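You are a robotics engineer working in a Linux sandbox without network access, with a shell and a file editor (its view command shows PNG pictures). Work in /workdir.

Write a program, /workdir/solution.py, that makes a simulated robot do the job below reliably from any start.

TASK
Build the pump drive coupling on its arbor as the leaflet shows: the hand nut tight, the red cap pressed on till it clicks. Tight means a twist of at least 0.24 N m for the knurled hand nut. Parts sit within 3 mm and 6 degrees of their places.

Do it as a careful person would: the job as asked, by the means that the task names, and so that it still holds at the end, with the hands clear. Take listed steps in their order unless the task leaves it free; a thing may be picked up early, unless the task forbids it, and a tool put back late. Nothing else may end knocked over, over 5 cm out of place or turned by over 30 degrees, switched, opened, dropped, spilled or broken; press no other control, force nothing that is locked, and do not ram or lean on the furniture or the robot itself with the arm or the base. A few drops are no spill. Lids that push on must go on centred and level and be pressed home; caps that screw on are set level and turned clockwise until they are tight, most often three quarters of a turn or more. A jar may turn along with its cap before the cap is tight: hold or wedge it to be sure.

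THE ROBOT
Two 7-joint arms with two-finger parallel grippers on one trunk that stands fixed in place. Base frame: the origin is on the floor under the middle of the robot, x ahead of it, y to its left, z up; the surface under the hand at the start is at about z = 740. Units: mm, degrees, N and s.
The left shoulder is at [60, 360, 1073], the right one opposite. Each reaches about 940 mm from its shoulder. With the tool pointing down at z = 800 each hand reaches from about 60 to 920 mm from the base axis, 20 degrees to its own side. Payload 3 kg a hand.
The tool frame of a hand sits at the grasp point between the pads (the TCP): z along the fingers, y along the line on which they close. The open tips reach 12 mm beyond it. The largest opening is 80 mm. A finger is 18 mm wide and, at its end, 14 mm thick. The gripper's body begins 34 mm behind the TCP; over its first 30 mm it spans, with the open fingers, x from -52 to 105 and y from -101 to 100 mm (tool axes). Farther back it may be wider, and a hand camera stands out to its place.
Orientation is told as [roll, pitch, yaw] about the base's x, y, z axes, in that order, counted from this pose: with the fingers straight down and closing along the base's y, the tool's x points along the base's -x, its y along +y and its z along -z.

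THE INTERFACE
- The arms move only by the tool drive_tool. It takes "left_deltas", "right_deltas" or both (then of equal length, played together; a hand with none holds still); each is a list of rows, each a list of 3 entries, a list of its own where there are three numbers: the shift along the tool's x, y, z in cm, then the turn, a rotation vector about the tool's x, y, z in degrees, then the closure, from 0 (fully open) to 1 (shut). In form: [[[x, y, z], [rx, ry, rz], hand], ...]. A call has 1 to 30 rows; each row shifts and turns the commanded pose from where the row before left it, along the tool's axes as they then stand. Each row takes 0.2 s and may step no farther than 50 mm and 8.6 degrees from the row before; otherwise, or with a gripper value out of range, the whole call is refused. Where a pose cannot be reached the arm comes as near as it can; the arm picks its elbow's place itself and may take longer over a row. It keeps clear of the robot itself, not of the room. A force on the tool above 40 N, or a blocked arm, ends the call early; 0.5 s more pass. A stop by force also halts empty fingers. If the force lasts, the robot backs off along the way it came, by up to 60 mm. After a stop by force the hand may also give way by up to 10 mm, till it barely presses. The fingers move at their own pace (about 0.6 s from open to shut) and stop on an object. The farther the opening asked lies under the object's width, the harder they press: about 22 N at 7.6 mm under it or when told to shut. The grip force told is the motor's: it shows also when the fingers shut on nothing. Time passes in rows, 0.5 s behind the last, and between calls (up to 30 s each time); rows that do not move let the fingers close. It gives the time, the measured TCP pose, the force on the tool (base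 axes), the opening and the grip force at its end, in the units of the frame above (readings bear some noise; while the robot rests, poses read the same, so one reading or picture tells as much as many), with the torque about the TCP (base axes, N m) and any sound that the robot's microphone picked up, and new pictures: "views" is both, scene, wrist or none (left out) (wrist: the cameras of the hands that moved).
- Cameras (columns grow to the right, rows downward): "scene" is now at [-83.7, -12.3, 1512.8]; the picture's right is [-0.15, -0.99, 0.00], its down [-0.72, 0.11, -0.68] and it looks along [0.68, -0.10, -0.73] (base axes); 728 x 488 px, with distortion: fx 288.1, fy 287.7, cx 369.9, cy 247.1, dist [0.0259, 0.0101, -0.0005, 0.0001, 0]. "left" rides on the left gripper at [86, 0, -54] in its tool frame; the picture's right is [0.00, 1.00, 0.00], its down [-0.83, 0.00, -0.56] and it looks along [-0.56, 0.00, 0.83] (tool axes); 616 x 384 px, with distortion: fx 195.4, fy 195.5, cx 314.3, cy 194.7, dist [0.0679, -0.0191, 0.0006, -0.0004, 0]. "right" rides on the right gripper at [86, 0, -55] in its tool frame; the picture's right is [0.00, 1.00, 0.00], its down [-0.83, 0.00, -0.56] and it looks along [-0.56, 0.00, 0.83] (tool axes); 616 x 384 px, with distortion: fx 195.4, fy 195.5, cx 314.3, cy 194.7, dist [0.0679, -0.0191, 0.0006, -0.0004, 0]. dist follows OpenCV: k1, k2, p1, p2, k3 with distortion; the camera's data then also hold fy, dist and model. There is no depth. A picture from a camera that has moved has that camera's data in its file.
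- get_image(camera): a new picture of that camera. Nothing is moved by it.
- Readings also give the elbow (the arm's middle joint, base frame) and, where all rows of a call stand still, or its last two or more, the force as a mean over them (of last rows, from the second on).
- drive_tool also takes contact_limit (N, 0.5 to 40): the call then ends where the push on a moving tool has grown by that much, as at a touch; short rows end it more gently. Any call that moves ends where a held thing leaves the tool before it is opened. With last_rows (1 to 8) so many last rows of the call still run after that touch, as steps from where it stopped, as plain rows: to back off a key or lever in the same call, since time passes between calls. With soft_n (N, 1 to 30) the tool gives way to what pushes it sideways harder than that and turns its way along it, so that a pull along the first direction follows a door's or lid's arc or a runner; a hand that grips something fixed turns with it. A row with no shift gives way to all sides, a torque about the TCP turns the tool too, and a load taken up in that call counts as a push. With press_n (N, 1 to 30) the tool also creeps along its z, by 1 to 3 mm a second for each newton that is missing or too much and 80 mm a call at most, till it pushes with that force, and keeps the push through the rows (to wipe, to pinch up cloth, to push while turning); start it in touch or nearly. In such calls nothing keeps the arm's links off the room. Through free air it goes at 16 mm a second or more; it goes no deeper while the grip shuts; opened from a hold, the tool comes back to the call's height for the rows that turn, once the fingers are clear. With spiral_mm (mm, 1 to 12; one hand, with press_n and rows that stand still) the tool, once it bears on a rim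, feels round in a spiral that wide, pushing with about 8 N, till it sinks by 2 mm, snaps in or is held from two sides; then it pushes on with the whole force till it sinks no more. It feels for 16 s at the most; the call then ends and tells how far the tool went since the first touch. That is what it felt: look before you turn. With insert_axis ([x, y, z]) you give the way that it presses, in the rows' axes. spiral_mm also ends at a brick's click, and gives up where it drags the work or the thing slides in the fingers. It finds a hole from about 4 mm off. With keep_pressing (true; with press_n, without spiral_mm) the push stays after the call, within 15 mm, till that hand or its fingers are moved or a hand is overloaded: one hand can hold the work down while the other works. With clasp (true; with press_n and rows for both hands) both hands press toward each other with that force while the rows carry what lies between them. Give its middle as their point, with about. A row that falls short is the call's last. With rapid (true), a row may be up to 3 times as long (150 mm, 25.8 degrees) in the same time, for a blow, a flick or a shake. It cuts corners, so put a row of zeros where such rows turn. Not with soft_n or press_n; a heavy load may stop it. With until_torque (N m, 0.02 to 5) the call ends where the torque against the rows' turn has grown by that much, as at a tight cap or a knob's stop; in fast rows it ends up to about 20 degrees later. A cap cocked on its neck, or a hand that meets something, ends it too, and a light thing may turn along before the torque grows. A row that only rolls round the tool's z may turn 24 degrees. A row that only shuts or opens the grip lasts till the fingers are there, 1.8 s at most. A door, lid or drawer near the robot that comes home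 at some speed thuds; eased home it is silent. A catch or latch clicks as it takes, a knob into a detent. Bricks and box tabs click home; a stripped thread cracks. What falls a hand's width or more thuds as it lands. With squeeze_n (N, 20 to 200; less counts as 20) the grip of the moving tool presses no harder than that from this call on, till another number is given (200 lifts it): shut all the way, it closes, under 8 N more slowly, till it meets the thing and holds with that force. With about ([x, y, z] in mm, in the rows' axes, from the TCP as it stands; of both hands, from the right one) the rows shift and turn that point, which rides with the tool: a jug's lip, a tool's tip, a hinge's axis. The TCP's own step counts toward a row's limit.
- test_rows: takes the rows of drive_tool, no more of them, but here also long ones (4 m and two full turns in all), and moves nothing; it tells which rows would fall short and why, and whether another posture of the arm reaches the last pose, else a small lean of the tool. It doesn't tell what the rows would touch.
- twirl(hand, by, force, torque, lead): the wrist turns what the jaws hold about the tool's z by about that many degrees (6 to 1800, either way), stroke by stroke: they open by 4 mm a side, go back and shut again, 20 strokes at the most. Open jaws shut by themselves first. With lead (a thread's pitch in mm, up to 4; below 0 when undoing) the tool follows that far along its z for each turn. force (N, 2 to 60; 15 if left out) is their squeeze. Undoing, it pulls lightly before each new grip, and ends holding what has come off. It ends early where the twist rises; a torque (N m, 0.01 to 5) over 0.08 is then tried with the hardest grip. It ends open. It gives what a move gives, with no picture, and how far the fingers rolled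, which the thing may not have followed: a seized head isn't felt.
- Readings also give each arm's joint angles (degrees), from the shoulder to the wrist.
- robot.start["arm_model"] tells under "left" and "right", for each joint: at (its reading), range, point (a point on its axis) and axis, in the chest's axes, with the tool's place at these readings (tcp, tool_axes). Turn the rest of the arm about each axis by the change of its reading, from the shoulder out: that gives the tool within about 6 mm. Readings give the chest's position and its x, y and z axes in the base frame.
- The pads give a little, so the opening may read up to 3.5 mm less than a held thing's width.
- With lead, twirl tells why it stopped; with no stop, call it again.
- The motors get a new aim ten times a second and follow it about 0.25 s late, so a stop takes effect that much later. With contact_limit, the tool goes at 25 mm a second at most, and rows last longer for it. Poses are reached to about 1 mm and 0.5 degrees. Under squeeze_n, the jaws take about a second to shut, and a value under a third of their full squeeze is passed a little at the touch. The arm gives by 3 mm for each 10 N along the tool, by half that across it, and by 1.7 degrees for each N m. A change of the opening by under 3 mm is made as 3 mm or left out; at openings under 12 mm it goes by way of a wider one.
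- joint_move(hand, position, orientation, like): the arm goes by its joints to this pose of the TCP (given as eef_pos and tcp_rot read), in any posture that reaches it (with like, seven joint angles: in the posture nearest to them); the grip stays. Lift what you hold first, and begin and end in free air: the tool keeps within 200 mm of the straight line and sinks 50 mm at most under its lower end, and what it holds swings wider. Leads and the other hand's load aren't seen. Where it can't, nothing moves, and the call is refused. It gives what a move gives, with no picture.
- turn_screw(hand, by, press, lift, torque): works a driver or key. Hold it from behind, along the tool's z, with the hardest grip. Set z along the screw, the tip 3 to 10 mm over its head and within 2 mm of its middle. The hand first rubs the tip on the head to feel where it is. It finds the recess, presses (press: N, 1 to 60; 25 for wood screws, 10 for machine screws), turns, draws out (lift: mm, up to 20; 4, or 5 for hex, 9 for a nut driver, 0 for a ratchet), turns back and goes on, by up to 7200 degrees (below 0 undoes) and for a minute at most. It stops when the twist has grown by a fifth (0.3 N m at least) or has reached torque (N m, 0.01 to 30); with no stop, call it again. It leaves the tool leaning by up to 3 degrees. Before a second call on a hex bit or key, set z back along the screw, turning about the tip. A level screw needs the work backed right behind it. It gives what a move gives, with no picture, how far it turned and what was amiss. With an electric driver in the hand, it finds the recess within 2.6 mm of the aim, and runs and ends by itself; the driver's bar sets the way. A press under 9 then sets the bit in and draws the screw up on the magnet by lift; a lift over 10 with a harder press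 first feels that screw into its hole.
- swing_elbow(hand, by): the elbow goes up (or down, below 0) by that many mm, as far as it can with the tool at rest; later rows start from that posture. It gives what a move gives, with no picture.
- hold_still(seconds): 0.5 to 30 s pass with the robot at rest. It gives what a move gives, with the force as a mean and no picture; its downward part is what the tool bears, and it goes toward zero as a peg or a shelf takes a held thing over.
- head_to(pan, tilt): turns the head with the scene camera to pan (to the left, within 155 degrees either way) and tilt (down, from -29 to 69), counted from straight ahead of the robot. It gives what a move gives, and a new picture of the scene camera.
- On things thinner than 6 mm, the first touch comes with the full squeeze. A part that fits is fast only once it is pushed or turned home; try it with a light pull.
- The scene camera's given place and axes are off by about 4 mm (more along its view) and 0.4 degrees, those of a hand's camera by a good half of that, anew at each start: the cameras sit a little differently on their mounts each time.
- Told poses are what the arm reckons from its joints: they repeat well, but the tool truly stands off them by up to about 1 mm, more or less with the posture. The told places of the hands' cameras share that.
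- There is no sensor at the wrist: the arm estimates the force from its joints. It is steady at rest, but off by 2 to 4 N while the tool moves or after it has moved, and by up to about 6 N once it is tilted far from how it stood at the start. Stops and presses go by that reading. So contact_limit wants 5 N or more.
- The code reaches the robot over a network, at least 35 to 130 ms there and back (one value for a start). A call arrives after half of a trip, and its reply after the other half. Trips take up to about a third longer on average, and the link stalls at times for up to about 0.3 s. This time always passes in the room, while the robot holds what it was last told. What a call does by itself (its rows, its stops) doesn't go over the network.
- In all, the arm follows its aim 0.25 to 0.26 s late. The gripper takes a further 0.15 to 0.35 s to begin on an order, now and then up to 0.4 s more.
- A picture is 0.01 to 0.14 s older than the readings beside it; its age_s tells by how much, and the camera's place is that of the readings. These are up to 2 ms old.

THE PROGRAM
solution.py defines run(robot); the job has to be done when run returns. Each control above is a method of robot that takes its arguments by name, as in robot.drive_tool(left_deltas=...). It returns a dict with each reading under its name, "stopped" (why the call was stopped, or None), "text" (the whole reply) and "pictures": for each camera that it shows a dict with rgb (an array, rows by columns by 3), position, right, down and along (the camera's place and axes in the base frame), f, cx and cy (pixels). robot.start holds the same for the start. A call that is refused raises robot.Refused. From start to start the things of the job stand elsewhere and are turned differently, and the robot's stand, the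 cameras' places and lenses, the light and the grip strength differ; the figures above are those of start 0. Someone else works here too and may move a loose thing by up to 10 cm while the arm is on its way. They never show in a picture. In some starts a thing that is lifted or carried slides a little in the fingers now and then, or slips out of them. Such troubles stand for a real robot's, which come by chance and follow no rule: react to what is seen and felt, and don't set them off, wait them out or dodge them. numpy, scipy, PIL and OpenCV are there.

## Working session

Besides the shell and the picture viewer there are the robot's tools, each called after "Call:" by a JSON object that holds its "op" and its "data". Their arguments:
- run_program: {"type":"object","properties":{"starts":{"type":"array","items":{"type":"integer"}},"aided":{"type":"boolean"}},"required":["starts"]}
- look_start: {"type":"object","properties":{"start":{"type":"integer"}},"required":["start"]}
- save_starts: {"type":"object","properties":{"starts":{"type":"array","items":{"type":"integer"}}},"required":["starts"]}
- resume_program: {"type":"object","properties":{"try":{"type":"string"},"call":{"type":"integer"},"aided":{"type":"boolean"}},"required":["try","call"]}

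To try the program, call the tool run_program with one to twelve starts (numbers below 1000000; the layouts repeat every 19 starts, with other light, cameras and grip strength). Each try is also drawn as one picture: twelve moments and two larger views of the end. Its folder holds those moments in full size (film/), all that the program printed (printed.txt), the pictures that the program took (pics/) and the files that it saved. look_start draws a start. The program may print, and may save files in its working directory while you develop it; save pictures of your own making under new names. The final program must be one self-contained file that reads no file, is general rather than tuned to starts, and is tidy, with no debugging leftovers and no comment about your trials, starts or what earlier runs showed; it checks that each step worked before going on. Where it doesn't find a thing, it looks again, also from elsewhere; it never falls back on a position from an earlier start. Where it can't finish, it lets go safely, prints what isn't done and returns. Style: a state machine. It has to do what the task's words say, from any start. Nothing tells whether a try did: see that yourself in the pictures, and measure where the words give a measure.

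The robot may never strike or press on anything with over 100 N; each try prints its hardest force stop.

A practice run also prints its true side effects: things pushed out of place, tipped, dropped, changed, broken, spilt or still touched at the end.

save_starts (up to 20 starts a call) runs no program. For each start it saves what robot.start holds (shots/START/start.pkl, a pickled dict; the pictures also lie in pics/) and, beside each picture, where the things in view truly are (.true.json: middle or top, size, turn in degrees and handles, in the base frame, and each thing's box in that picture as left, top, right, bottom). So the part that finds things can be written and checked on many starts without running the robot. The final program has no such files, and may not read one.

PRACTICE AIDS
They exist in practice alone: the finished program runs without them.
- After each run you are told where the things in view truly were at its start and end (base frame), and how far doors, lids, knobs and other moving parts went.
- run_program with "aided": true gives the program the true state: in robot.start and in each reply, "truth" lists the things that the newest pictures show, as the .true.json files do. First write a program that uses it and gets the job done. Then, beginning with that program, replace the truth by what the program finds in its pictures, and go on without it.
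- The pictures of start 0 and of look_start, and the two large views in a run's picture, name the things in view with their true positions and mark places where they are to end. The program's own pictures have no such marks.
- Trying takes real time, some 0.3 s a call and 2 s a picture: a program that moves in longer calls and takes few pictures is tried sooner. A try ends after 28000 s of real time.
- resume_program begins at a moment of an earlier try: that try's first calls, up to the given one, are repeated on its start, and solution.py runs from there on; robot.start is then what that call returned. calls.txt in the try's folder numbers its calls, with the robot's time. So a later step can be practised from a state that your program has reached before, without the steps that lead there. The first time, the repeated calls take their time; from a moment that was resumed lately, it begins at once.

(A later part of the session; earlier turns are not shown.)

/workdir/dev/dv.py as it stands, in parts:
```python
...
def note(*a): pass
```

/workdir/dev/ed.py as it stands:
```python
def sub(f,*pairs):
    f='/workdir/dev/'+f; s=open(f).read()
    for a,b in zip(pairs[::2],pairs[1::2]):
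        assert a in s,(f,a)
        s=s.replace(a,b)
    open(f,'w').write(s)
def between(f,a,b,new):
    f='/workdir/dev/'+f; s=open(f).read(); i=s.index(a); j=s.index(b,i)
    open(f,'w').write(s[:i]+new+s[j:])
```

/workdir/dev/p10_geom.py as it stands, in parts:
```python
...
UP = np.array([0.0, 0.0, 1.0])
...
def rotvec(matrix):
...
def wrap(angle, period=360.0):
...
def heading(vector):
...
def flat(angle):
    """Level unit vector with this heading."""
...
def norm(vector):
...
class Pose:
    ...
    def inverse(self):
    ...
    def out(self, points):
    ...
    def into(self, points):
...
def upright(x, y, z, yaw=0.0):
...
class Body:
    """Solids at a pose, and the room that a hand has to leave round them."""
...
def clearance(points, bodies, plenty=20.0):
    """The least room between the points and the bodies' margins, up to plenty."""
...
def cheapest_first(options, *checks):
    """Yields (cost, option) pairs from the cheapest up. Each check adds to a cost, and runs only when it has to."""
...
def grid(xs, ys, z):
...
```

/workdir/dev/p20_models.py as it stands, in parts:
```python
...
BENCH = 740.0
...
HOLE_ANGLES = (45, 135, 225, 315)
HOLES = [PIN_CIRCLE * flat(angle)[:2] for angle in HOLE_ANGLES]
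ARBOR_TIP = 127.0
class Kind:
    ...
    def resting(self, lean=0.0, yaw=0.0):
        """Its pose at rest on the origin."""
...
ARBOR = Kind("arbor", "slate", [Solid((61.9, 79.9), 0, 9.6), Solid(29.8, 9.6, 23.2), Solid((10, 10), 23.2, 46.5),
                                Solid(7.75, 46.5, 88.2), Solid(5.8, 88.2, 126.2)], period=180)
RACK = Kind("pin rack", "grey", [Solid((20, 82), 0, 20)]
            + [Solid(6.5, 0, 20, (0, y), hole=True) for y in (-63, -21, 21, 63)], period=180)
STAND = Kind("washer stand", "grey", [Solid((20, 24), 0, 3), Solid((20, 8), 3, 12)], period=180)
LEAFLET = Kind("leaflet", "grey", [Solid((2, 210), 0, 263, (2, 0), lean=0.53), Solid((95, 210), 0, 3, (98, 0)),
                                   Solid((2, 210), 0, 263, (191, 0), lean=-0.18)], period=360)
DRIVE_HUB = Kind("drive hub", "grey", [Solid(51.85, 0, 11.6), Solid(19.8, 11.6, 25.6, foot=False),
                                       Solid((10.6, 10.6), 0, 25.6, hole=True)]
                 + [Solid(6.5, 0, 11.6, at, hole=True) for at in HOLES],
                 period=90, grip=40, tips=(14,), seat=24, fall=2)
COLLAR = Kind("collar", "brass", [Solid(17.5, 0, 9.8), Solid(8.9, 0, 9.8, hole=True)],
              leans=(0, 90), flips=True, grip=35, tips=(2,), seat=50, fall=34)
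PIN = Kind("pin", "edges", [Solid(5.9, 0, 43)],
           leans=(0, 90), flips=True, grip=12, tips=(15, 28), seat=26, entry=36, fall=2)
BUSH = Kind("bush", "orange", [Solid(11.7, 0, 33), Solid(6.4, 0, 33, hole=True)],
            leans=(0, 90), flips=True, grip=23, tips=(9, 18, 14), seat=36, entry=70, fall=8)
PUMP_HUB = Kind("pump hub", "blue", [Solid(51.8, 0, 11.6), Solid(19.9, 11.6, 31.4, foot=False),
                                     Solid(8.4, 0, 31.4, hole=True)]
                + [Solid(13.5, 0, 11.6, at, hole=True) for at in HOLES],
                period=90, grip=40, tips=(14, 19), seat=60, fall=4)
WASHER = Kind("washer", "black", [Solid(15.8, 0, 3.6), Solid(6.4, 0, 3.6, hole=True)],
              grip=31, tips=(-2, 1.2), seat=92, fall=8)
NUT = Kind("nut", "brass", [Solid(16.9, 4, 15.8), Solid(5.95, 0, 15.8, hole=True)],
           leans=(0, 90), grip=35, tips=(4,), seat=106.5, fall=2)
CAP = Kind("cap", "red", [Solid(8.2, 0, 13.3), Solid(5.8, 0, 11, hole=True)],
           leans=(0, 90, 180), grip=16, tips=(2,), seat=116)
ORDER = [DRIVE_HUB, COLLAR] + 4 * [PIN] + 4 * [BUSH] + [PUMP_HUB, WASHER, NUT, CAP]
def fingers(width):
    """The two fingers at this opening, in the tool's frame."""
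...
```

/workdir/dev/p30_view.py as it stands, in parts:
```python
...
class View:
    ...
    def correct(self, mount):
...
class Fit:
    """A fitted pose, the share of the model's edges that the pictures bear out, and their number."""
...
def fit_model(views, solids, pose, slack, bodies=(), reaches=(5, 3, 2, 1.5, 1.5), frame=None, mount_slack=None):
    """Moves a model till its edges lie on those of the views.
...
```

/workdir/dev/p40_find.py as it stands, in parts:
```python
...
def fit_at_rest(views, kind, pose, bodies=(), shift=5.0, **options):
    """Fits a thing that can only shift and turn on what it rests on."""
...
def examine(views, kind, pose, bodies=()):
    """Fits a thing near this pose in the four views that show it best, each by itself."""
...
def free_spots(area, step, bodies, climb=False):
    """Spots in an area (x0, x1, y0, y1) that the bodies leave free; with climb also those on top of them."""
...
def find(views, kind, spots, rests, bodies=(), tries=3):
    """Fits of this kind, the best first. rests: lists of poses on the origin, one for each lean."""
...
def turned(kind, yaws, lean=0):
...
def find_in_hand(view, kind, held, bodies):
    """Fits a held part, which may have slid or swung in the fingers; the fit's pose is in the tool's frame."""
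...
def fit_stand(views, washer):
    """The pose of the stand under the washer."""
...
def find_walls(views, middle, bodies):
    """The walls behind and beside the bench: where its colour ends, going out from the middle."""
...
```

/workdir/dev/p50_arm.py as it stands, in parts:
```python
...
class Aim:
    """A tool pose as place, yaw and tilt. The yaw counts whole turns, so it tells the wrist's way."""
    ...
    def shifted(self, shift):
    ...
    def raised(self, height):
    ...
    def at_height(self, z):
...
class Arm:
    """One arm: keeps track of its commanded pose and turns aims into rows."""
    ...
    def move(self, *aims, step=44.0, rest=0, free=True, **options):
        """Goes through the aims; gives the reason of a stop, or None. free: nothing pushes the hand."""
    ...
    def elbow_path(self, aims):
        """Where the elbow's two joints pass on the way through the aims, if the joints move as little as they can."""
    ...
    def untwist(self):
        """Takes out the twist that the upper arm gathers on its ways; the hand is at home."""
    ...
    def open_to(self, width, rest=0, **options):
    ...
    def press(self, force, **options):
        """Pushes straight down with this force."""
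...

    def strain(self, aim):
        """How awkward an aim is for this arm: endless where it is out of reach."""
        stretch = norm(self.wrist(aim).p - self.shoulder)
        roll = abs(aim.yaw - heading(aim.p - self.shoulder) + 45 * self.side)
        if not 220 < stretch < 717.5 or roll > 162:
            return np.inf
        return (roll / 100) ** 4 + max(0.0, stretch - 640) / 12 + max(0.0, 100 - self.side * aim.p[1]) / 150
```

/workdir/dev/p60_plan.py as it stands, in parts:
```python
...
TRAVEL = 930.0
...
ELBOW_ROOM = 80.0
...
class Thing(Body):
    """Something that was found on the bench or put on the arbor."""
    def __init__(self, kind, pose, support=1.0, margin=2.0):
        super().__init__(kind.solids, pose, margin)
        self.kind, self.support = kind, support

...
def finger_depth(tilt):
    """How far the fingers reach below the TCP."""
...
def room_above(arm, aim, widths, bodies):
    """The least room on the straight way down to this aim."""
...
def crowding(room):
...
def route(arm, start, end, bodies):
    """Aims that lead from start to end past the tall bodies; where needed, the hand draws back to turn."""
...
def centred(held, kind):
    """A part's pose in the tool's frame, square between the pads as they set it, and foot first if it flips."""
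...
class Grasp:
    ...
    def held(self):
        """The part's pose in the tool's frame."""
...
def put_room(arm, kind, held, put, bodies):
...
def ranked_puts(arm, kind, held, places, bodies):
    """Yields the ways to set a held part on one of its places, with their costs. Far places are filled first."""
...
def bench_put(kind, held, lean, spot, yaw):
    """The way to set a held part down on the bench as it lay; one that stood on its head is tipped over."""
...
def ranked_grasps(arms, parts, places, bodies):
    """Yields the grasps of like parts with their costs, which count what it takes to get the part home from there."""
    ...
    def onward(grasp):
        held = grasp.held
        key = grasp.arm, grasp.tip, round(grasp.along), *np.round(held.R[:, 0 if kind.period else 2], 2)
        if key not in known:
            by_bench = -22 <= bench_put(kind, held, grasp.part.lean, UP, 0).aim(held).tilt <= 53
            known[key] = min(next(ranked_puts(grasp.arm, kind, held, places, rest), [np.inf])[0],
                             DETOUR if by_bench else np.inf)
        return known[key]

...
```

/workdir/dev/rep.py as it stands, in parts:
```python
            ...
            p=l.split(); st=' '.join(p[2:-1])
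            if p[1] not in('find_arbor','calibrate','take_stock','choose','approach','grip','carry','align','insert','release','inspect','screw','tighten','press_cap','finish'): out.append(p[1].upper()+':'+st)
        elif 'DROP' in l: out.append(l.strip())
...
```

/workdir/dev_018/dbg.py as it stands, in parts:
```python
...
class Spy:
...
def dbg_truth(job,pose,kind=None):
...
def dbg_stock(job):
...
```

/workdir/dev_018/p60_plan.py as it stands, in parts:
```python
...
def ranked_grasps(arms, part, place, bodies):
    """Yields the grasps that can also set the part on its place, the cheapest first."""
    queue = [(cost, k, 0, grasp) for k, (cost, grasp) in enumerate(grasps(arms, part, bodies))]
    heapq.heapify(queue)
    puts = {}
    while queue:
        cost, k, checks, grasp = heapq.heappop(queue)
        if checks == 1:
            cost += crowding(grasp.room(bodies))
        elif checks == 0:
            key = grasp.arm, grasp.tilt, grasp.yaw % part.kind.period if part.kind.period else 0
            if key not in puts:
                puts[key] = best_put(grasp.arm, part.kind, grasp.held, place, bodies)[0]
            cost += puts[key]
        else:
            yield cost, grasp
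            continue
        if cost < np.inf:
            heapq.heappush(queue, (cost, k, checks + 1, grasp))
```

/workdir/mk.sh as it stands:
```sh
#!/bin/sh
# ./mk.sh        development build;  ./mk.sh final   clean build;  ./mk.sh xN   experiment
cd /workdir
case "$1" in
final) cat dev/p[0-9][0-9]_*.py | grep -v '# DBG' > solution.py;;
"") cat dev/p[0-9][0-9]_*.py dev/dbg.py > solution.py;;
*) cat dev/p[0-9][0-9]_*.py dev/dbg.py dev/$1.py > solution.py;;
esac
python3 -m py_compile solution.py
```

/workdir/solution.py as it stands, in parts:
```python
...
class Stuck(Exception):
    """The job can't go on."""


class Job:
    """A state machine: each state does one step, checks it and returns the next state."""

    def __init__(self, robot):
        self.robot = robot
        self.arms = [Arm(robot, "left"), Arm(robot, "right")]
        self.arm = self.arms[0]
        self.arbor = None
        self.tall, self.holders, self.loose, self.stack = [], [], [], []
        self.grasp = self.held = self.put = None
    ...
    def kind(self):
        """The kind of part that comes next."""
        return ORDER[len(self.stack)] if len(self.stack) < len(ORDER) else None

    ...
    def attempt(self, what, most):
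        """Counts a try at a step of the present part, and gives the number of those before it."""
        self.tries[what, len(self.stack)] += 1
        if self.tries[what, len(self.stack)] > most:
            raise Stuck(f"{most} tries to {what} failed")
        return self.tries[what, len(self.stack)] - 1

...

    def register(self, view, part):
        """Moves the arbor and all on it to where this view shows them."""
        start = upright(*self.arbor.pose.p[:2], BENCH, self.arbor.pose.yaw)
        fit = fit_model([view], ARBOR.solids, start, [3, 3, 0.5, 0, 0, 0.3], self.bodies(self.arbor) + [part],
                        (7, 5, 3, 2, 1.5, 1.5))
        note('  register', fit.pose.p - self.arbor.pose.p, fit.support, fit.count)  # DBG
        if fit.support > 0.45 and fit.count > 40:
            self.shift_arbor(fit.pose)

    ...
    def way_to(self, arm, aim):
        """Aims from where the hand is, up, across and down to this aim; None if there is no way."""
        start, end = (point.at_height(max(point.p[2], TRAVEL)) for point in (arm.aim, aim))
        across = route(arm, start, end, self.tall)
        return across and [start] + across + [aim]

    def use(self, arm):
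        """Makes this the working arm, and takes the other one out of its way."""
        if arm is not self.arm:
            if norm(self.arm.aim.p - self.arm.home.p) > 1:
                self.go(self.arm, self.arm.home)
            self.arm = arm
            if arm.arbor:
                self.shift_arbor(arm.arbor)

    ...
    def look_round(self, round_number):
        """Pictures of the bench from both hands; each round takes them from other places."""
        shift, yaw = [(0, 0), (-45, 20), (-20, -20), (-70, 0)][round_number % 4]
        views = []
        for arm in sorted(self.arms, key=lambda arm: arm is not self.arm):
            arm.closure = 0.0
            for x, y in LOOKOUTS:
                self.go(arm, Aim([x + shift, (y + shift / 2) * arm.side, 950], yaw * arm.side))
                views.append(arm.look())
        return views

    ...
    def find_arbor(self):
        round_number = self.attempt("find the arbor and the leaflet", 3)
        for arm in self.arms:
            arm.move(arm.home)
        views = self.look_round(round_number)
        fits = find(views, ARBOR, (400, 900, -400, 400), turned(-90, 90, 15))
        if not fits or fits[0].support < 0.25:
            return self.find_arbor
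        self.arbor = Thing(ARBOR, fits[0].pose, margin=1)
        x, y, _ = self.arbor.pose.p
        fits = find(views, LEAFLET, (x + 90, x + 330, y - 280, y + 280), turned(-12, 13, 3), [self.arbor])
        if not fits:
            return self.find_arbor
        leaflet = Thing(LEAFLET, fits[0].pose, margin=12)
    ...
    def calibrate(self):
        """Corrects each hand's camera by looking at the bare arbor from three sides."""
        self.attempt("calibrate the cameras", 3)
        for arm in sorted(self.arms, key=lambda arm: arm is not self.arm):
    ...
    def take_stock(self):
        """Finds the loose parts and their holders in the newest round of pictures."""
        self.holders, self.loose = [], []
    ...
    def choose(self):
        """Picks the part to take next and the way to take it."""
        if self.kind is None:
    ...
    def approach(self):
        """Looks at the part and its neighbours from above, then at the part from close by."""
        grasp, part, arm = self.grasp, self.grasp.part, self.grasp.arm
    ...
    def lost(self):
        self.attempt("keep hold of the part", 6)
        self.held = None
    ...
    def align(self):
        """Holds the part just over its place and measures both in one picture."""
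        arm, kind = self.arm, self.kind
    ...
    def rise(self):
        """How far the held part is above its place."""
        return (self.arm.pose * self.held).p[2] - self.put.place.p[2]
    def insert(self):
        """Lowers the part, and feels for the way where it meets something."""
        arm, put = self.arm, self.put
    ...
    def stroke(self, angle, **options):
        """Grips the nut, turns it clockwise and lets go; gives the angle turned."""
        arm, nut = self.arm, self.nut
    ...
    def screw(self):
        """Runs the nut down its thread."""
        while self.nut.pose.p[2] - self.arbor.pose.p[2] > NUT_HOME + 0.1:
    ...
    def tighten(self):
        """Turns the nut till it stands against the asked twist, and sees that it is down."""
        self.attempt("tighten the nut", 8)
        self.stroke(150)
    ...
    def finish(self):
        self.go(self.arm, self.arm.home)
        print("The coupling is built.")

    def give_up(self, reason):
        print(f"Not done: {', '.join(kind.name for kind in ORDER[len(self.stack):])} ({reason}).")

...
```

```bash
cd /workdir/dev; cat > p70_job.py <<'E'


# ---------------------------------------------------------------- the job

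THREAD_PITCH = 1.75
NUT_HOME = 96.0
NUT_TWIST = 0.28
SURE = 0.6
LOOKOUTS = [(470, 330), (710, 330), (710, 90), (470, 90)]


class Stuck(Exception):
    """The job can't go on."""


class Interrupted(Exception):
    """A move through free air ended early."""


class Job:
    """A state machine: each state does one step, checks it and returns the next state."""

    def __init__(self, robot):
        self.robot = robot
        self.arms = [Arm(robot, "left"), Arm(robot, "right")]
        self.arm = self.arms[0]
        self.arbor, self.calibrated = None, False
        self.tall, self.holders, self.loose, self.stack = [], [], [], []
        self.views, self.refuted, self.fallen = [], [], {}
        self.grasp = self.held = self.put = self.nut = None
        self.tries = collections.Counter()

    def run(self):
        state = self.find_arbor
        while state:
            note('STATE', state.__name__, self.kind and self.kind.name, self.arm.reply['time_s'])  # DBG
            try:
                state = state()
            except Interrupted:
                state = self.recover
            except (Stuck, self.robot.Refused) as reason:
                state = self.give_up(reason)

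    # ---- what is known

    @property
    def kind(self):
        """The kind of part that comes next."""
        return ORDER[len(self.stack)] if len(self.stack) < len(ORDER) else None

    def bodies(self, but=None):
        known = [self.arbor] + self.stack + self.tall + self.holders + self.loose
        return [body for body in known if body not in (but, None)]

    def fitted(self, kind):
        return [thing for thing in self.stack if thing.kind is kind]

    def places(self):
        """The poses that the next part may have when it is home."""
        spots, yaw = [self.arbor.pose.p], self.arbor.pose.yaw
        if self.kind is PIN:
            spots = [self.stack[0].pose.out([*hole, 0]) for hole in HOLES]
        elif self.kind is BUSH:
            spots = [pin.pose.p for pin in self.fitted(PIN)]
        elif self.kind is PUMP_HUB:
            yaw += np.mean([wrap(heading(bush.pose.p - spots[0]) - yaw - HOLE_ANGLES[0], 90)
                            for bush in self.fitted(BUSH)])
        return [upright(*spot[:2], self.arbor.pose.p[2] + self.kind.seat, yaw) for spot in spots
                if all(norm((spot - other.pose.p)[:2]) > 15 for other in self.fitted(self.kind))]

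    def place(self):
        """The place that the present part is bound for."""
        return min(self.places(), key=lambda place: norm(place.p - self.put.place.p))

    def host(self):
        """The part that takes the present one, or None if the arbor does."""
        return min(self.fitted({PIN: DRIVE_HUB, BUSH: PIN}.get(self.kind)), default=None,
                   key=lambda thing: norm(thing.pose.p - self.put.place.p))

    def holding(self):
        return abs(self.arm.width - self.kind.grip + 1) < 4

    def rise(self):
        """How far the held part is above its place."""
        return (self.arm.pose * self.held).p[2] - self.put.place.p[2]

    def count(self, what):
        """Counts a try at a step of the present part, and gives the number of those before it."""
        self.tries[what, len(self.stack)] += 1
        return self.tries[what, len(self.stack)] - 1

    def attempt(self, what, most):
        done = self.count(what)
        if done >= most:
            raise Stuck(f"{most} tries to {what} failed")
        return done

    def refutations(self, thing):
        """How often this thing was not there when the hand came for it."""
        return sum(other.kind is thing.kind and norm(other.centre - thing.centre) < 11 for other in self.refuted)

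    def shift_arbor(self, pose):
        change = pose * self.arbor.pose.inverse()
        for thing in [self.arbor] + self.stack:
            thing.pose = change * thing.pose
        self.arm.arbor = pose

    def register(self, view, part):
        """Moves the arbor and all on it to where this view shows them."""
        start = upright(*self.arbor.pose.p[:2], BENCH, self.arbor.pose.yaw)
        fit = fit_model([view], ARBOR.solids, start, [3, 3, 0.5, 0, 0, 0.3], self.bodies(self.arbor) + [part],
                        (7, 5, 3, 2, 1.5, 1.5))
        note('  register', fit.pose.p - self.arbor.pose.p, fit.support, fit.count)  # DBG
        if fit.support > 0.45 and fit.count > 40:
            self.shift_arbor(fit.pose)

    # ---- moving about

    def way_to(self, arm, aim):
        """Aims from where the hand is, up, across and down to this aim; None if there is no way."""
        start, end = (point.at_height(max(point.p[2], TRAVEL)) for point in (arm.aim, aim))
        across = route(arm, start, end, self.tall)
        if across:
            way = [start] + across + [aim]
            if clearance(arm.elbow_path(way), self.tall, 2 * ELBOW_ROOM) > ELBOW_ROOM:
                return way
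            note('  elbow refused', aim.p, aim.yaw, aim.tilt)  # DBG
        return None

    def can_go(self, arm, aim):
        self.use(arm)
        way = self.way_to(arm, aim)
        return bool(way) and arm.reaches(way)

    def glide(self, *aims, **options):
        """Moves the working hand through free air."""
        if self.arm.move(*aims, rest=2, **options):
            raise Interrupted

    def go(self, aim):
        way = self.way_to(self.arm, aim)
        if not way:
            raise Interrupted
        self.glide(*way)

    def park(self):
        arm = self.arm
        if norm(arm.aim.p - arm.home.p) > 1:
            self.glide(*self.way_to(arm, arm.home) or [arm.aim.at_height(max(arm.aim.p[2], TRAVEL)), arm.home])
            arm.untwist()

    def use(self, arm):
        """Makes this the working arm, and takes the other one out of its way."""
        if arm is not self.arm:
            self.park()
            self.arm = arm
            if arm.arbor:
                self.shift_arbor(arm.arbor)

    def straighten(self):
        """Lets the working arm start afresh from home if its elbow has wandered far."""
        if abs(self.arm.joints[2]) > 18:
            self.park()

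    # ---- looking

    def look_round(self, round_number):
        """Pictures of the bench from both hands; each round takes them from other places."""
        shift, yaw = [(0, 0), (-45, 20), (-20, -20), (-70, 0)][round_number % 4]
        views = []
        self.straighten()
        for arm in sorted(self.arms, key=lambda arm: arm is not self.arm):
            self.use(arm)
            arm.closure = 0.0
            for x, y in LOOKOUTS:
                aim = Aim([x + shift, (y + shift / 2) * arm.side, 950], yaw * arm.side)
                if self.way_to(arm, aim):
                    self.go(aim)
                    views.append(arm.look())
        return views

    def look_about(self, spot):
        """Pictures of a spot from close by, from each side that the nearer hand can get to."""
        arm, views = self.arms[int(spot[1] < 0)], []
        self.use(arm)
        arm.closure = 0.0
        for yaw in arm.easy_yaw(spot) + np.array([-135, -45, 45, 135]):
            for back, height in itertools.product((50, 130, 210), (BENCH + 120, TRAVEL)):
                aim = Aim(spot - back * flat(yaw), yaw).at_height(height)
                if arm.strain(aim) < 8 and room_above(arm, aim, (80,), self.bodies()) > 10 and self.can_go(arm, aim):
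                    self.go(aim)
                    views.append(arm.look())
                    break
        return views

    def search(self, kind, views, area, fallen=False):
        """The things of this kind that the views show in an area, the likeliest first."""
        rests = [turned(kind, range(0, 180, 10 if kind is PIN else 15) if lean == 90 or kind is RACK else [0], lean)
                 for lean in (kind.leans if fallen else [0])]
        if kind is WASHER:
            rests.append([kind.resting().raised(STAND.height)])
        bodies = self.bodies()
        spots = free_spots(area, 3 if kind.radius < 40 else 6, bodies, fallen)
        tries = 3 + ORDER[len(self.stack):].count(kind) + 2 * (kind is PIN)
        things = [Thing(kind, fit.pose, fit.support) for fit in find(views, kind, spots, rests, bodies, tries)]
        for thing in things:
            thing.support *= 0.5 ** self.refutations(thing)
        return sorted(things, key=lambda thing: -thing.support)

    # ---- states: finding things

    def find_arbor(self):
        round_number = self.attempt("find the arbor and the leaflet", 3)
        self.arbor, self.tall = None, []
        for self.arm in self.arms:
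            self.glide(self.arm.aim.at_height(self.arm.home.p[2]), self.arm.home)
        self.views = self.look_round(round_number)
        fits = find(self.views, ARBOR, free_spots((400, 900, -400, 400), 6, []), [turned(ARBOR, range(-90, 90, 15))])
        if not fits:
            return self.find_arbor
        self.arbor = Thing(ARBOR, fits[0].pose, margin=1)
        x, y, _ = self.arbor.pose.p
        fits = find(self.views, LEAFLET, free_spots((x + 90, x + 330, y - 280, y + 280), 6, []),
                    [[upright(0, 0, 0, yaw) for yaw in range(-12, 13, 3)]], [self.arbor])
        if not fits:
            return self.find_arbor
        leaflet = Thing(LEAFLET, fits[0].pose, margin=8)
        self.tall = [leaflet] + find_walls(self.views, self.arbor.pose.p, [self.arbor, leaflet])
        return self.calibrate

    def calibrate(self):
        """Corrects each hand's camera by looking at the bare arbor from three sides."""
        self.attempt("calibrate the cameras", 3)
        for arm in sorted(self.arms, key=lambda arm: arm is not self.arm):
            self.use(arm)
            above, views = self.arbor.pose.p + (ARBOR_TIP + 38) * UP, []
            for yaw in (0, 90, 180):
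                (self.glide if views else self.go)(Aim(above, -arm.side * yaw))
                views.append(arm.look())
            fit = fit_model(views, ARBOR.solids, self.arbor.pose, [10, 10, 0.7, 0, 0, 3],
                            reaches=(9, 7, 5, 3, 2, 1.5, 1.5), mount_slack=[3, 3, 3, 0.3, 0.3, 0.3])
            note('  calib', fit.pose.p, fit.pose.yaw, fit.support, fit.mount)  # DBG
            if fit.support < 0.4:
                return self.calibrate
            arm.mount = fit.mount
            self.shift_arbor(fit.pose)
            for view in self.views:
                if view.white is arm.white:
                    view.correct(arm.mount)
            self.views += views[::2]
        self.tall[0].pose = fit_at_rest(self.views, LEAFLET, self.tall[0].pose, shift=10).pose
        self.calibrated = True
        return self.take_stock

    def survey(self):
        """Takes new pictures of the bench; from the second time on also round the arbor and where the part fell."""
        self.robot.seen = {}; self.robot.tag = 'sv'  # DBG
        round_number = self.attempt("find the part where a hand can take it", 8)
        self.views = self.look_round(1 + round_number)
        if round_number:
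            self.views += self.look_about(self.arbor.pose.p)
            if self.kind in self.fallen:
                self.views += self.look_about(self.fallen[self.kind])
        return self.take_stock

    def take_stock(self):
        """Finds the loose parts and their holders in the newest round of pictures."""
        stands = [holder for holder in self.holders if holder.kind is STAND]
        self.holders, self.loose = [], []
        x, y, _ = self.arbor.pose.p
        area = (x - 375, x + 390, y - 615, y + 560)
        wanted = collections.Counter(ORDER[len(self.stack):])

        def candidates(kind):
            found = [] if kind in self.fallen else self.search(kind, self.views, area)
            if sum(thing.support > 0.55 for thing in found) < wanted[kind]:
                found = self.search(kind, self.views, area, fallen=True)
            return found

        self.holders += self.search(RACK, self.views, area)[:1]
        for kind in (DRIVE_HUB, PUMP_HUB, BUSH, CAP):
            if wanted[kind]:
                self.loose += candidates(kind)[:wanted[kind]]
        brass = [candidates(kind) for kind in (COLLAR, NUT) if wanted[kind]]
        pairs = [pair for pair in itertools.product(*filter(None, brass))
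                 if len(pair) < 2 or norm(pair[0].centre - pair[1].centre) > NUT.radius]
        self.loose += max(pairs, key=lambda pair: sum(thing.support for thing in pair), default=[])
        for washer in candidates(WASHER)[:1] if wanted[WASHER] else []:
            self.loose.append(washer)
            if abs(washer.pose.p[2] - BENCH - STAND.height) < 2:
                stands = [Thing(STAND, fit_stand(self.views, washer), margin=0.5)]
        self.holders += stands
        if wanted[PIN]:
            self.loose += candidates(PIN)[:wanted[PIN]]
        dbg_stock(self); self.robot.tag = ''  # DBG
        return self.choose

    def study(self):
        """Looks from several sides at a part that lies or is in doubt."""
        part = self.grasp.part
        self.attempt("make the part out", 12)
        self.robot.tag = 'st'  # DBG
        views = self.look_about(part.centre)
        self.robot.tag = ''  # DBG
        part.studied = True
        if views:
            self.loose.remove(part)
            x, y, _ = part.centre
            found = self.search(part.kind, views, (x - 30, x + 30, y - 30, y + 30), fallen=True)[:1]
            for thing in found: note('  study', thing.centre - part.centre, thing.lean, thing.pose.R[:, 2], thing.support, dbg_truth(self, thing.pose))  # DBG
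            if found and found[0].support > 0.45 * 0.5 ** self.refutations(found[0]):
                found[0].studied = True
                self.loose += found
            else:
                self.refuted.append(part)
        return self.choose

    # ---- states: taking a part

    def choose(self):
        """Picks the part to take next and the way to take it."""
        if self.kind is None:
            return self.finish
        parts = [part for part in self.loose if part.kind is self.kind]
        if not parts:
            return self.survey
        self.straighten()
        for cost, self.grasp in itertools.islice(ranked_grasps(self.arms, parts, self.places(), self.bodies()), 40):
            part = self.grasp.part
            if not part.studied and (part.lean or part.support < SURE):
                return self.study
            if self.can_go(self.grasp.arm, self.grasp.aim):
                g = self.grasp; note('  grasp', g.arm.name, g.aim.p, g.aim.yaw, g.tilt, 'o', g.opening, 'tip', g.tip, g.along, g.aside, g.back, 'cost', cost, 'q3', g.arm.joints[2])  # DBG
                return self.approach
        if self.tall[0].margin > 3:
            self.tall[0].margin = 3
            return self.choose
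        return self.survey

    def approach(self):
        """Looks at the part and its neighbours from above, then at the part from close by."""
        grasp, part, arm = self.grasp, self.grasp.part, self.arm
        self.attempt("get at the part", 14)
        arm.closure = 0.0
        self.go(grasp.aim.at_height(TRAVEL))
        if not self.undisturbed(arm.look(), part) and self.count("look for what was moved") < 2:
            return self.survey
        if grasp.room(self.bodies(part)) <= 0:
            return self.choose
        arm.closure = 1 - grasp.opening / 80
        self.glide(grasp.aim.raised(35))
        fit = examine([arm.look()], part.kind, part.pose, self.bodies(part))
        note('  close', fit.pose.p - part.pose.p, fit.pose.yaw, fit.support, fit.count, dbg_truth(self, fit.pose))  # DBG
        if fit.support > 0.4:
            part.pose = fit.pose
        elif not (part.studied and self.refutations(part)):
            return self.miss
        return self.grip if grasp.room(self.bodies(part)) > -1 else self.choose

    def undisturbed(self, view, part):
        """Tells whether the part and what stands round it are still there, and fits them anew."""
        for thing in self.loose + self.holders:
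            if norm(thing.centre - part.centre) < 240:
                fit = examine([view], thing.kind, thing.pose, self.bodies(thing))
                note('   nb', thing.kind.name, fit.pose.p - thing.pose.p, round(fit.support, 2), fit.count)  # DBG
                if fit.count >= 12 and thing.support > 0.5 and fit.support < (0.15 if thing.kind is PIN else 0.35):
                    return False
                if fit.count >= 12 and fit.support > 0.7 and thing in self.loose and not thing.studied:
                    thing.pose = fit.pose
        return True

    def grip(self):
        grasp, part, arm = self.grasp, self.grasp.part, self.arm
        arm.move(grasp.aim.raised(25), grasp.aim, step=10, contact_limit=8)
        if norm(arm.pose.p - grasp.aim.p) > 3.5:
            note('  grip short', arm.pose.p - grasp.aim.p, arm.force)  # DBG
            return self.miss
        self.held = centred(arm.pose.inverse() * part.pose, part.kind)
        arm.open_to(0)
        note('  width', arm.width, 'held', self.held.p)  # DBG
        if not self.holding():
            self.held = None
            arm.open_to(grasp.opening)
            return self.miss
        self.loose.remove(part)
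        arm.move(arm.aim.raised(20), step=10, free=False)
        return self.carry

    def miss(self):
        """The part wasn't as it seemed: the hand draws back to look again."""
        self.refuted.append(self.grasp.part)
        self.glide(self.arm.aim.at_height(TRAVEL))
        return self.survey

    def carry(self):
        """Brings the part over its place; where this hold doesn't allow that, it is set down to be taken anew."""
        if not self.holding():
            return self.lost
        options = ranked_puts(self.arm, self.kind, self.held, self.places(), self.bodies())
        for cost, self.put in itertools.islice(options, 25):
            if self.can_go(self.arm, self.put.aim(self.held, self.put.drop)):
                note('  put', self.put.yaw, self.put.aim(self.held).tilt, self.put.drop, 'cost', cost)  # DBG
                self.go(self.put.aim(self.held).at_height(TRAVEL))
                return self.align
        return self.stage

    def stage(self):
        self.attempt("get a hold that suits the place", 3)
        part = self.set_down()
        self.loose.append(part)
        return self.choose

    def set_down(self):
        """Lays the held part on a free spot of the bench, and gives it as it should lie there."""
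        arm, kind, bodies = self.arm, self.kind, self.bodies()

        def options():
            for spot in grid(range(400, 600, 30), range(-240, 241, 30), BENCH):
                room = clearance(spot[None], bodies, 150) - kind.radius
                for yaw in arm.easy_yaw(spot) + 45 * arm.side + np.arange(-180, 181, 45):
                    put = bench_put(kind, self.held, self.grasp.part.lean, spot, yaw)
                    skew = abs(wrap(yaw - heading(spot - arm.shoulder), 180))
                    yield 20 * crowding(room / 5 - 3) + abs(spot[1]) / 40 + skew / 10 + arm.strain(put.aim(self.held)), put

        for _, put in itertools.islice(cheapest_first(options(), lambda put: crowding(
                put_room(arm, kind, self.held, put, bodies))), 25):
            if self.can_go(arm, put.aim(self.held)):
                self.go(put.aim(self.held, 30))
                break
        note('  set down', arm.aim.p, arm.aim.yaw, arm.aim.tilt)  # DBG
        arm.move(arm.aim.at_height(BENCH + finger_depth(arm.aim.tilt)), step=5, free=False, contact_limit=6)
        part = Thing(kind, arm.pose * self.held, support=0.5)
        self.fallen[kind] = part.centre
        self.let_go()
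        return part

    def let_go(self):
        self.arm.open_to(self.kind.grip + 10, rest=1)
        self.held = None
        self.arm.move(self.arm.aim.raised(40), step=10, rest=2)

    def lost(self):
        self.held, self.fallen[self.kind] = None, self.arm.pose.p
        self.attempt("keep hold of the part", 6)
        self.glide(self.arm.aim.at_height(max(self.arm.aim.p[2], TRAVEL)))
        return self.survey

    def recover(self):
        """Goes on after a move that ended early."""
        if self.held and not self.holding():
            return self.lost
        self.attempt("get through without a touch", 4)
        if self.held:
            return self.carry
        self.park()
        return self.screw if self.nut else self.survey if self.calibrated else self.find_arbor

    # ---- states: putting it on

    def align(self):
        """Holds the part just over its place and measures both in one picture."""
        arm, kind = self.arm, self.kind
        self.attempt("set the part on its place", 10)
        if arm.move(self.put.aim(self.held, min(kind.hover, self.rise() + 8)), step=10, rest=2, contact_limit=8):
            arm.move(arm.aim.raised(12), step=10, rest=2)
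        if not self.holding():
            return self.lost
        self.robot.note = dict(kind=kind.name, held=(self.held.p, self.held.R), mount=arm.mount, white=arm.white, world=[(b.kind.name, b.pose.p, b.pose.R) for b in [self.arbor] + self.stack]); self.robot.tag = 'align'  # DBG
        view = arm.look()
        self.robot.note = dict(mount=arm.mount, white=arm.white); self.robot.tag = ''  # DBG
        self.register(view, Body(kind.solids, arm.pose * self.held))
        fit = find_in_hand(view, kind, self.held, self.bodies())
        note('  inhand', upright(0, 0, 0, arm.aim.yaw).into((arm.pose * fit.pose).p - (arm.pose * self.held).p), rotvec(fit.pose.R @ self.held.R.T)[1], fit.support, fit.count, dbg_truth(self, arm.pose * fit.pose))  # DBG
        if fit.support > 0.4:
            self.held = fit.pose
        host = self.host()
        if host:
            others = self.bodies(host) + [Body(kind.solids, arm.pose * self.held)]
            fit = fit_model([view], host.kind.solids, host.pose, [0.7, 0.7, 0.2, 0, 0, 1], others, (3, 2, 1.5, 1.5))
            note('  host', fit.pose.p - host.pose.p, fit.pose.yaw - host.pose.yaw, fit.support, fit.count)  # DBG
            if fit.support > 0.4:
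                host.pose = fit.pose
        self.put.place = self.place()
        if kind.period:
            self.put.yaw += wrap(self.put.place.yaw - (self.put.aim(self.held).pose * self.held).yaw, kind.period)
        if put_room(arm, kind, self.held, self.put, self.bodies()) < -2:
            return self.carry
        self.glide(self.put.aim(self.held, self.rise()), step=10)
        return self.insert

    def insert(self):
        """Lowers the part, and feels for the way where it meets something."""
        arm, put = self.arm, self.put
        arm.sounds, felt = "", []
        while self.rise() > put.drop + 2.5:
            before = self.rise()
            stopped = arm.move(arm.aim.raised((put.drop or -1.5) - before), step=2.5, free=False, contact_limit=7)
            note('  down', round(self.rise(), 1), bool(stopped), arm.force, (arm.pose * self.held).p[:2] - put.place.p[:2])  # DBG
            if not self.holding():
                return self.lost
            if before - self.rise() < 1.5 and self.rise() > put.drop + 2.5:
                if felt and felt[-1] - self.rise() < 5:
                    return self.align
                felt.append(self.rise())
                arm.press(8, spiral_mm=3)
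                note('  spiral', round(self.rise(), 1), arm.force, (arm.pose * self.held).p[:2] - put.place.p[:2])  # DBG
        return self.press_cap if self.kind is CAP else self.release

    def press_cap(self):
        for force in (10, 14):
            if "snap" not in self.arm.sounds:
                self.arm.press(force)
                note('  press', self.rise(), self.arm.sounds)  # DBG
        return self.release

    def release(self):
        self.let_go()
        return self.inspect

    def seated(self, pose):
        """Fits the present part at this pose or above it, in one picture or, if need be, in more."""
        kind, best = self.kind, Fit(pose)
        slack = np.array([0.7, 0.7, 2, 0, 0, 2 * (kind.period > 0)])
        for look in (lambda: [self.arm.look()], lambda: self.look_about(pose.p)):
            for view in look() if best.support < 0.45 else []:
                before = self.arbor.pose
                self.register(view, Body(kind.solids, pose))
                pose = self.arbor.pose * before.inverse() * pose
                for rise in range(0, int(kind.hover), 4):
                    fit = fit_model([view], kind.solids, pose.raised(rise), slack, self.bodies())
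                    fit.support *= (1 if rise == 0 else 0.75) * min(1, fit.count / 12)
                    if fit.support > best.support:
                        best = fit
        note('  inspect', best.pose.p - pose.p, best.pose.yaw - pose.yaw, best.support, best.count, dbg_truth(self, best.pose))  # DBG
        return best

    def inspect(self):
        """Checks that the part sits where it belongs; one that sits too high is taken again."""
        kind, fit = self.kind, self.seated(self.place())
        if fit.support < 0.3:
            return self.lost
        too_high = fit.pose.p[2] - self.place().p[2]
        if kind is CAP and "snap" not in self.arm.sounds and too_high < 8:
            return self.push_cap
        if too_high > 3.5:
            self.loose.append(Thing(kind, fit.pose))
            return self.choose
        part = Thing(kind, fit.pose.raised(-too_high), margin=1)
        if kind is NUT:
            self.nut = part
            return self.screw
        self.stack.append(part)
        return self.choose

    def push_cap(self):
        """Presses the cap on with the tips of the shut fingers."""
        arm, top = self.arm, self.place().p + CAP.height * UP
        force = 20 + 7 * self.attempt("make the cap click", 2)
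        arm.closure = 1.0
        self.go(Aim(top + 28 * UP, arm.easy_yaw(top)))
        arm.move(arm.aim.raised(-18), step=2.5, free=False, contact_limit=6)
        arm.press(force)
        note('  push', arm.pose.p - top, arm.force, arm.sounds)  # DBG
        arm.move(arm.aim.raised(40), step=10)
        arm.open_to(40)
        return self.inspect

    # ---- states: the nut

    def nut_gap(self):
        return self.nut.pose.p[2] - self.arbor.pose.p[2] - NUT_HOME

    def stroke(self, angle, **options):
        """Grips the nut, turns it clockwise and lets go; gives the angle turned."""
        arm, nut = self.arm, self.nut
        start = Aim(nut.pose.p + (NUT.tips[0] + finger_depth(0)) * UP, arm.easy_yaw(nut.pose.p) + angle / 2)
        arm.closure = 1 - (NUT.grip + 14) / 80
        if norm((arm.aim.p - start.p)[:2]) > 5 or abs(arm.aim.tilt) > 3:
            self.go(start.raised(40))
        arm.move(start.at_height(arm.aim.p[2]), start, rest=1)
        arm.open_to(0)
        room = max(0.0, self.nut_gap())
        arm.move(Aim(start.p - min(room, THREAD_PITCH * angle / 360) * UP, start.yaw - angle), free=False, **options)
        angle = start.yaw - arm.aim.yaw
        note('  stroke', angle, nut.pose.p[2] - BENCH, arm.width, arm.force, arm.torque)  # DBG
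        pull = np.clip(0.06 * arm.force, -0.6, 0.6) * [1, 1, 0]
        nut.pose = nut.pose.shifted(pull - min(room, THREAD_PITCH * angle / 360) * UP)
        arm.open_to(NUT.grip + 14)
        return angle

    def screw(self):
        """Runs the nut down its thread."""
        while self.nut_gap() > 0.1:
            self.stroke(220)
        return self.tighten

    def tighten(self):
        """Turns the nut till it stands against the asked twist, and sees that it is down."""
        self.attempt("tighten the nut", 8)
        self.stroke(150)
        tight = all(self.stroke(60, until_torque=NUT_TWIST) < 40 for _ in range(2))
        self.glide(self.arm.aim.raised(40), step=10)
        fit = self.seated(self.place().raised(NUT_HOME - NUT.seat))
        note('  nut', tight, fit.pose.p - self.arbor.pose.p, fit.support, dbg_truth(self, fit.pose))  # DBG
        if fit.pose.p[2] - self.arbor.pose.p[2] > NUT_HOME + 2.5:
            self.nut.pose = fit.pose
            return self.screw
        if not tight:
            return self.tighten
        self.stack.append(self.nut)
        self.nut = None
        return self.choose

    # ---- the end

    def finish(self):
        self.park()
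        print("The coupling is built.")

    def give_up(self, reason):
        try:
            if self.held and self.holding():
                self.set_down()
            self.park()
        except (Interrupted, self.robot.Refused):
            print("The hand could not be taken clear.")
        if self.kind:
            print(f"Not done: {', '.join(kind.name for kind in ORDER[len(self.stack):])} ({reason}).")


def run(robot):
    robot = Spy(robot)  # DBG
    Job(robot).run()
E
python3 - <<'E'
from ed import *
sub('p60_plan.py','self.kind, self.support = kind, support','self.kind, self.support, self.studied = kind, support, False',
"key = grasp.arm, grasp.tip, round(grasp.along), *np.round(held.R[:, 0 if kind.period else 2], 2)","key = grasp.arm, *np.round(held.p), *np.round(held.R[:, 0 if kind.period else 2], 2)")
sub('p50_arm.py','''    def strain(self, aim):''','''    def easy_yaw(self, spot):
        """The yaw at this spot that leaves the wrist as much turn one way as the other."""
        return heading(spot - self.shoulder) - 45 * self.side

    def strain(self, aim):''','roll = abs(aim.yaw - heading(aim.p - self.shoulder) + 45 * self.side)','roll = abs(aim.yaw - self.easy_yaw(aim.p))')
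sub('rep.py',"'find_arbor','calibrate','take_stock','choose','approach','grip','carry','align','insert','release','inspect','screw','tighten','press_cap','finish'","'find_arbor','calibrate','take_stock','choose','approach','grip','carry','align','insert','release','inspect','screw','tighten','press_cap','finish'")
E
cd ..; ./mk.sh; cat dev_018/p40*.py | sed -n '/^def find(/,/^def find_in_hand/p'
```

```text
def find(views, kind, area, rests, bodies=(), tries=3):
    """Fits of this kind in an area (x0, x1, y0, y1) of the bench that the bodies leave free, the best first."""
    step = 3 if kind.radius < 40 else 6
    spots = grid(np.arange(area[0], area[1], step), np.arange(area[2], area[3], step), BENCH)
    for body in bodies:
        spots = spots[body.distance(spots + (rests[0].p[2] + 2) * UP) > 3 + body.margin]
    paint_map = PaintMap(views, kind.paint, bodies)
    fits = []
    for cover, pose in likely_places(paint_map, kind, spots, rests, tries):
        fit = examine(views, kind, pose, bodies)
        fit.support *= np.sqrt(paint_map.share(fit.pose.out(kind.inner)).mean())
        fits.append(fit)
    fits.sort(key=lambda fit: -fit.support)
    return [fit for k, fit in enumerate(fits)
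            if all(norm(fit.pose.p - better.pose.p) > 1.6 * kind.radius for better in fits[:k])]


def turned(start, stop, step, height=0.0):
    return [upright(0, 0, height, yaw) for yaw in range(start, stop, step)]


def find_in_hand(view, kind, held, bodies):
```

```bash
cd /workdir/dev; python3 - <<'E'
from ed import *
sub('p70_job.py','self.arbor, self.calibrated = None, False','self.arbor, self.calibrated, self.clicked = None, False, False',
'''                note('  press', self.rise(), self.arm.sounds)  # DBG
''','''                note('  press', self.rise(), self.arm.sounds)  # DBG
        self.clicked = "snap" in self.arm.sounds
''','if kind is CAP and "snap" not in self.arm.sounds and too_high < 8:','if kind is CAP and not self.clicked and too_high < 8:',
'''        arm.press(force)
        note('  push',''','''        arm.press(force)
        self.clicked = "snap" in arm.sounds
        note('  push',''')
E
cd ..; ./mk.sh
```

```text
(no output)
```

Call:
{"op": "run_program", "data": {"starts": [4,5], "aided": true}}

```text
start 4: the program ran to its end; ended at 831 s after 380 calls; force stops 0; side effects: none; picture: runs/020_start4/film.png
truly, at the start (base frame, mm): drive pin middle [719.0, 180.0, 762.0], turned -37.0 degrees; coupling bush middle [572.0, -118.0, 757.0], turned -76.0 degrees; drive pin middle [750.0, 131.0, 762.0], turned 53.0 degrees; coupling bush middle [539.0, -266.0, 757.0], turned 163.0 degrees; drive pin middle [658.0, 387.0, 762.0], turned 76.0 degrees; coupling bush middle [757.0, 24.0, 757.0], turned 164.0 degrees; drive pin middle [504.0, 196.0, 762.0], turned 38.0 degrees; coupling bush middle [673.0, -108.0, 757.0], turned -180.0 degrees; square-bore drive hub middle [424.0, 341.0, 753.0], turned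 13.0 degrees; spacer collar middle [664.0, 475.0, 745.0], turned 152.0 degrees; pump-side hub middle [449.0, 70.0, 756.0], turned 163.0 degrees; thrust washer middle [649.0, -250.0, 754.0], turned -92.0 degrees; knurled hand nut middle [499.0, -75.0, 748.0], turned 156.0 degrees; thread guard cap middle [668.0, 344.0, 747.0], turned 13.0 degrees; washer stand middle [649.0, -250.0, 746.0], turned -92.0 degrees; pin rack middle [725.0, 340.0, 750.0], turned -90.0 degrees
truly, at the end (base frame, mm): drive pin middle [609.0, 59.0, 788.0], turned -57.0 degrees; coupling bush middle [661.0, 59.0, 793.0], turned -16.0 degrees; drive pin middle [609.0, 111.0, 788.0], turned -17.0 degrees; coupling bush middle [609.0, 111.0, 793.0], turned -121.0 degrees; drive pin middle [661.0, 112.0, 788.0], turned 156.0 degrees; coupling bush middle [609.0, 59.0, 793.0], turned -137.0 degrees; coupling bush middle [661.0, 111.0, 793.0], turned 37.0 degrees; square-bore drive hub middle [635.0, 85.0, 777.0], turned 1.0 degrees; pump-side hub middle [635.0, 85.0, 816.0], turned 179.0 degrees; thrust washer middle [635.0, 85.0, 834.0], turned 12.0 degrees; knurled hand nut middle [635.0, 85.0, 844.0], turned 72.0 degrees; thread guard cap middle [635.0, 85.0, 863.0], turned -28.0 degrees
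The coupling is built.

start 5: the program ran to its end; ended at 1080 s after 483 calls; force stops 1, the hardest at 40 N; side effects: none; picture: runs/020_start5/film.png
truly, at the start (base frame, mm): drive pin middle [678.0, 366.0, 762.0], turned -130.0 degrees; coupling bush middle [741.0, -247.0, 757.0], turned -156.0 degrees; drive pin middle [740.0, 118.0, 762.0], turned 80.0 degrees; coupling bush middle [783.0, -197.0, 757.0], turned -94.0 degrees; drive pin middle [745.0, -123.0, 762.0], turned 57.0 degrees; coupling bush middle [633.0, -435.0, 757.0], turned 70.0 degrees; drive pin middle [745.0, -41.0, 762.0], turned 15.0 degrees; coupling bush middle [737.0, -411.0, 757.0], turned -102.0 degrees; square-bore drive hub middle [577.0, 214.0, 753.0], turned 35.0 degrees; spacer collar middle [524.0, -41.0, 745.0], turned 164.0 degrees; pump-side hub middle [616.0, -213.0, 756.0], turned 163.0 degrees; thrust washer middle [582.0, -361.0, 754.0], turned -92.0 degrees; knurled hand nut middle [461.0, -113.0, 748.0], turned 132.0 degrees; thread guard cap middle [759.0, 56.0, 747.0], turned -173.0 degrees; pin rack middle [725.0, 240.0, 750.0], turned -90.0 degrees; washer stand middle [582.0, -361.0, 746.0], turned -92.0 degrees
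truly, at the end (base frame, mm): coupling bush middle [608.0, 11.0, 793.0], turned -65.0 degrees; drive pin middle [609.0, -41.0, 788.0], turned 92.0 degrees; coupling bush middle [609.0, -41.0, 793.0], turned -18.0 degrees; coupling bush middle [662.0, -41.0, 793.0], turned -15.0 degrees; drive pin middle [608.0, 11.0, 788.0], turned -13.0 degrees; square-bore drive hub middle [635.0, -15.0, 777.0], turned 1.0 degrees; pump-side hub middle [635.0, -15.0, 816.0], turned -180.0 degrees; knurled hand nut middle [635.0, -14.0, 844.0], turned 90.0 degrees; thread guard cap middle [759.0, 56.0, 747.0], turned -173.0 degrees
Not done: nut, cap (8 tries to tighten the nut failed).
```

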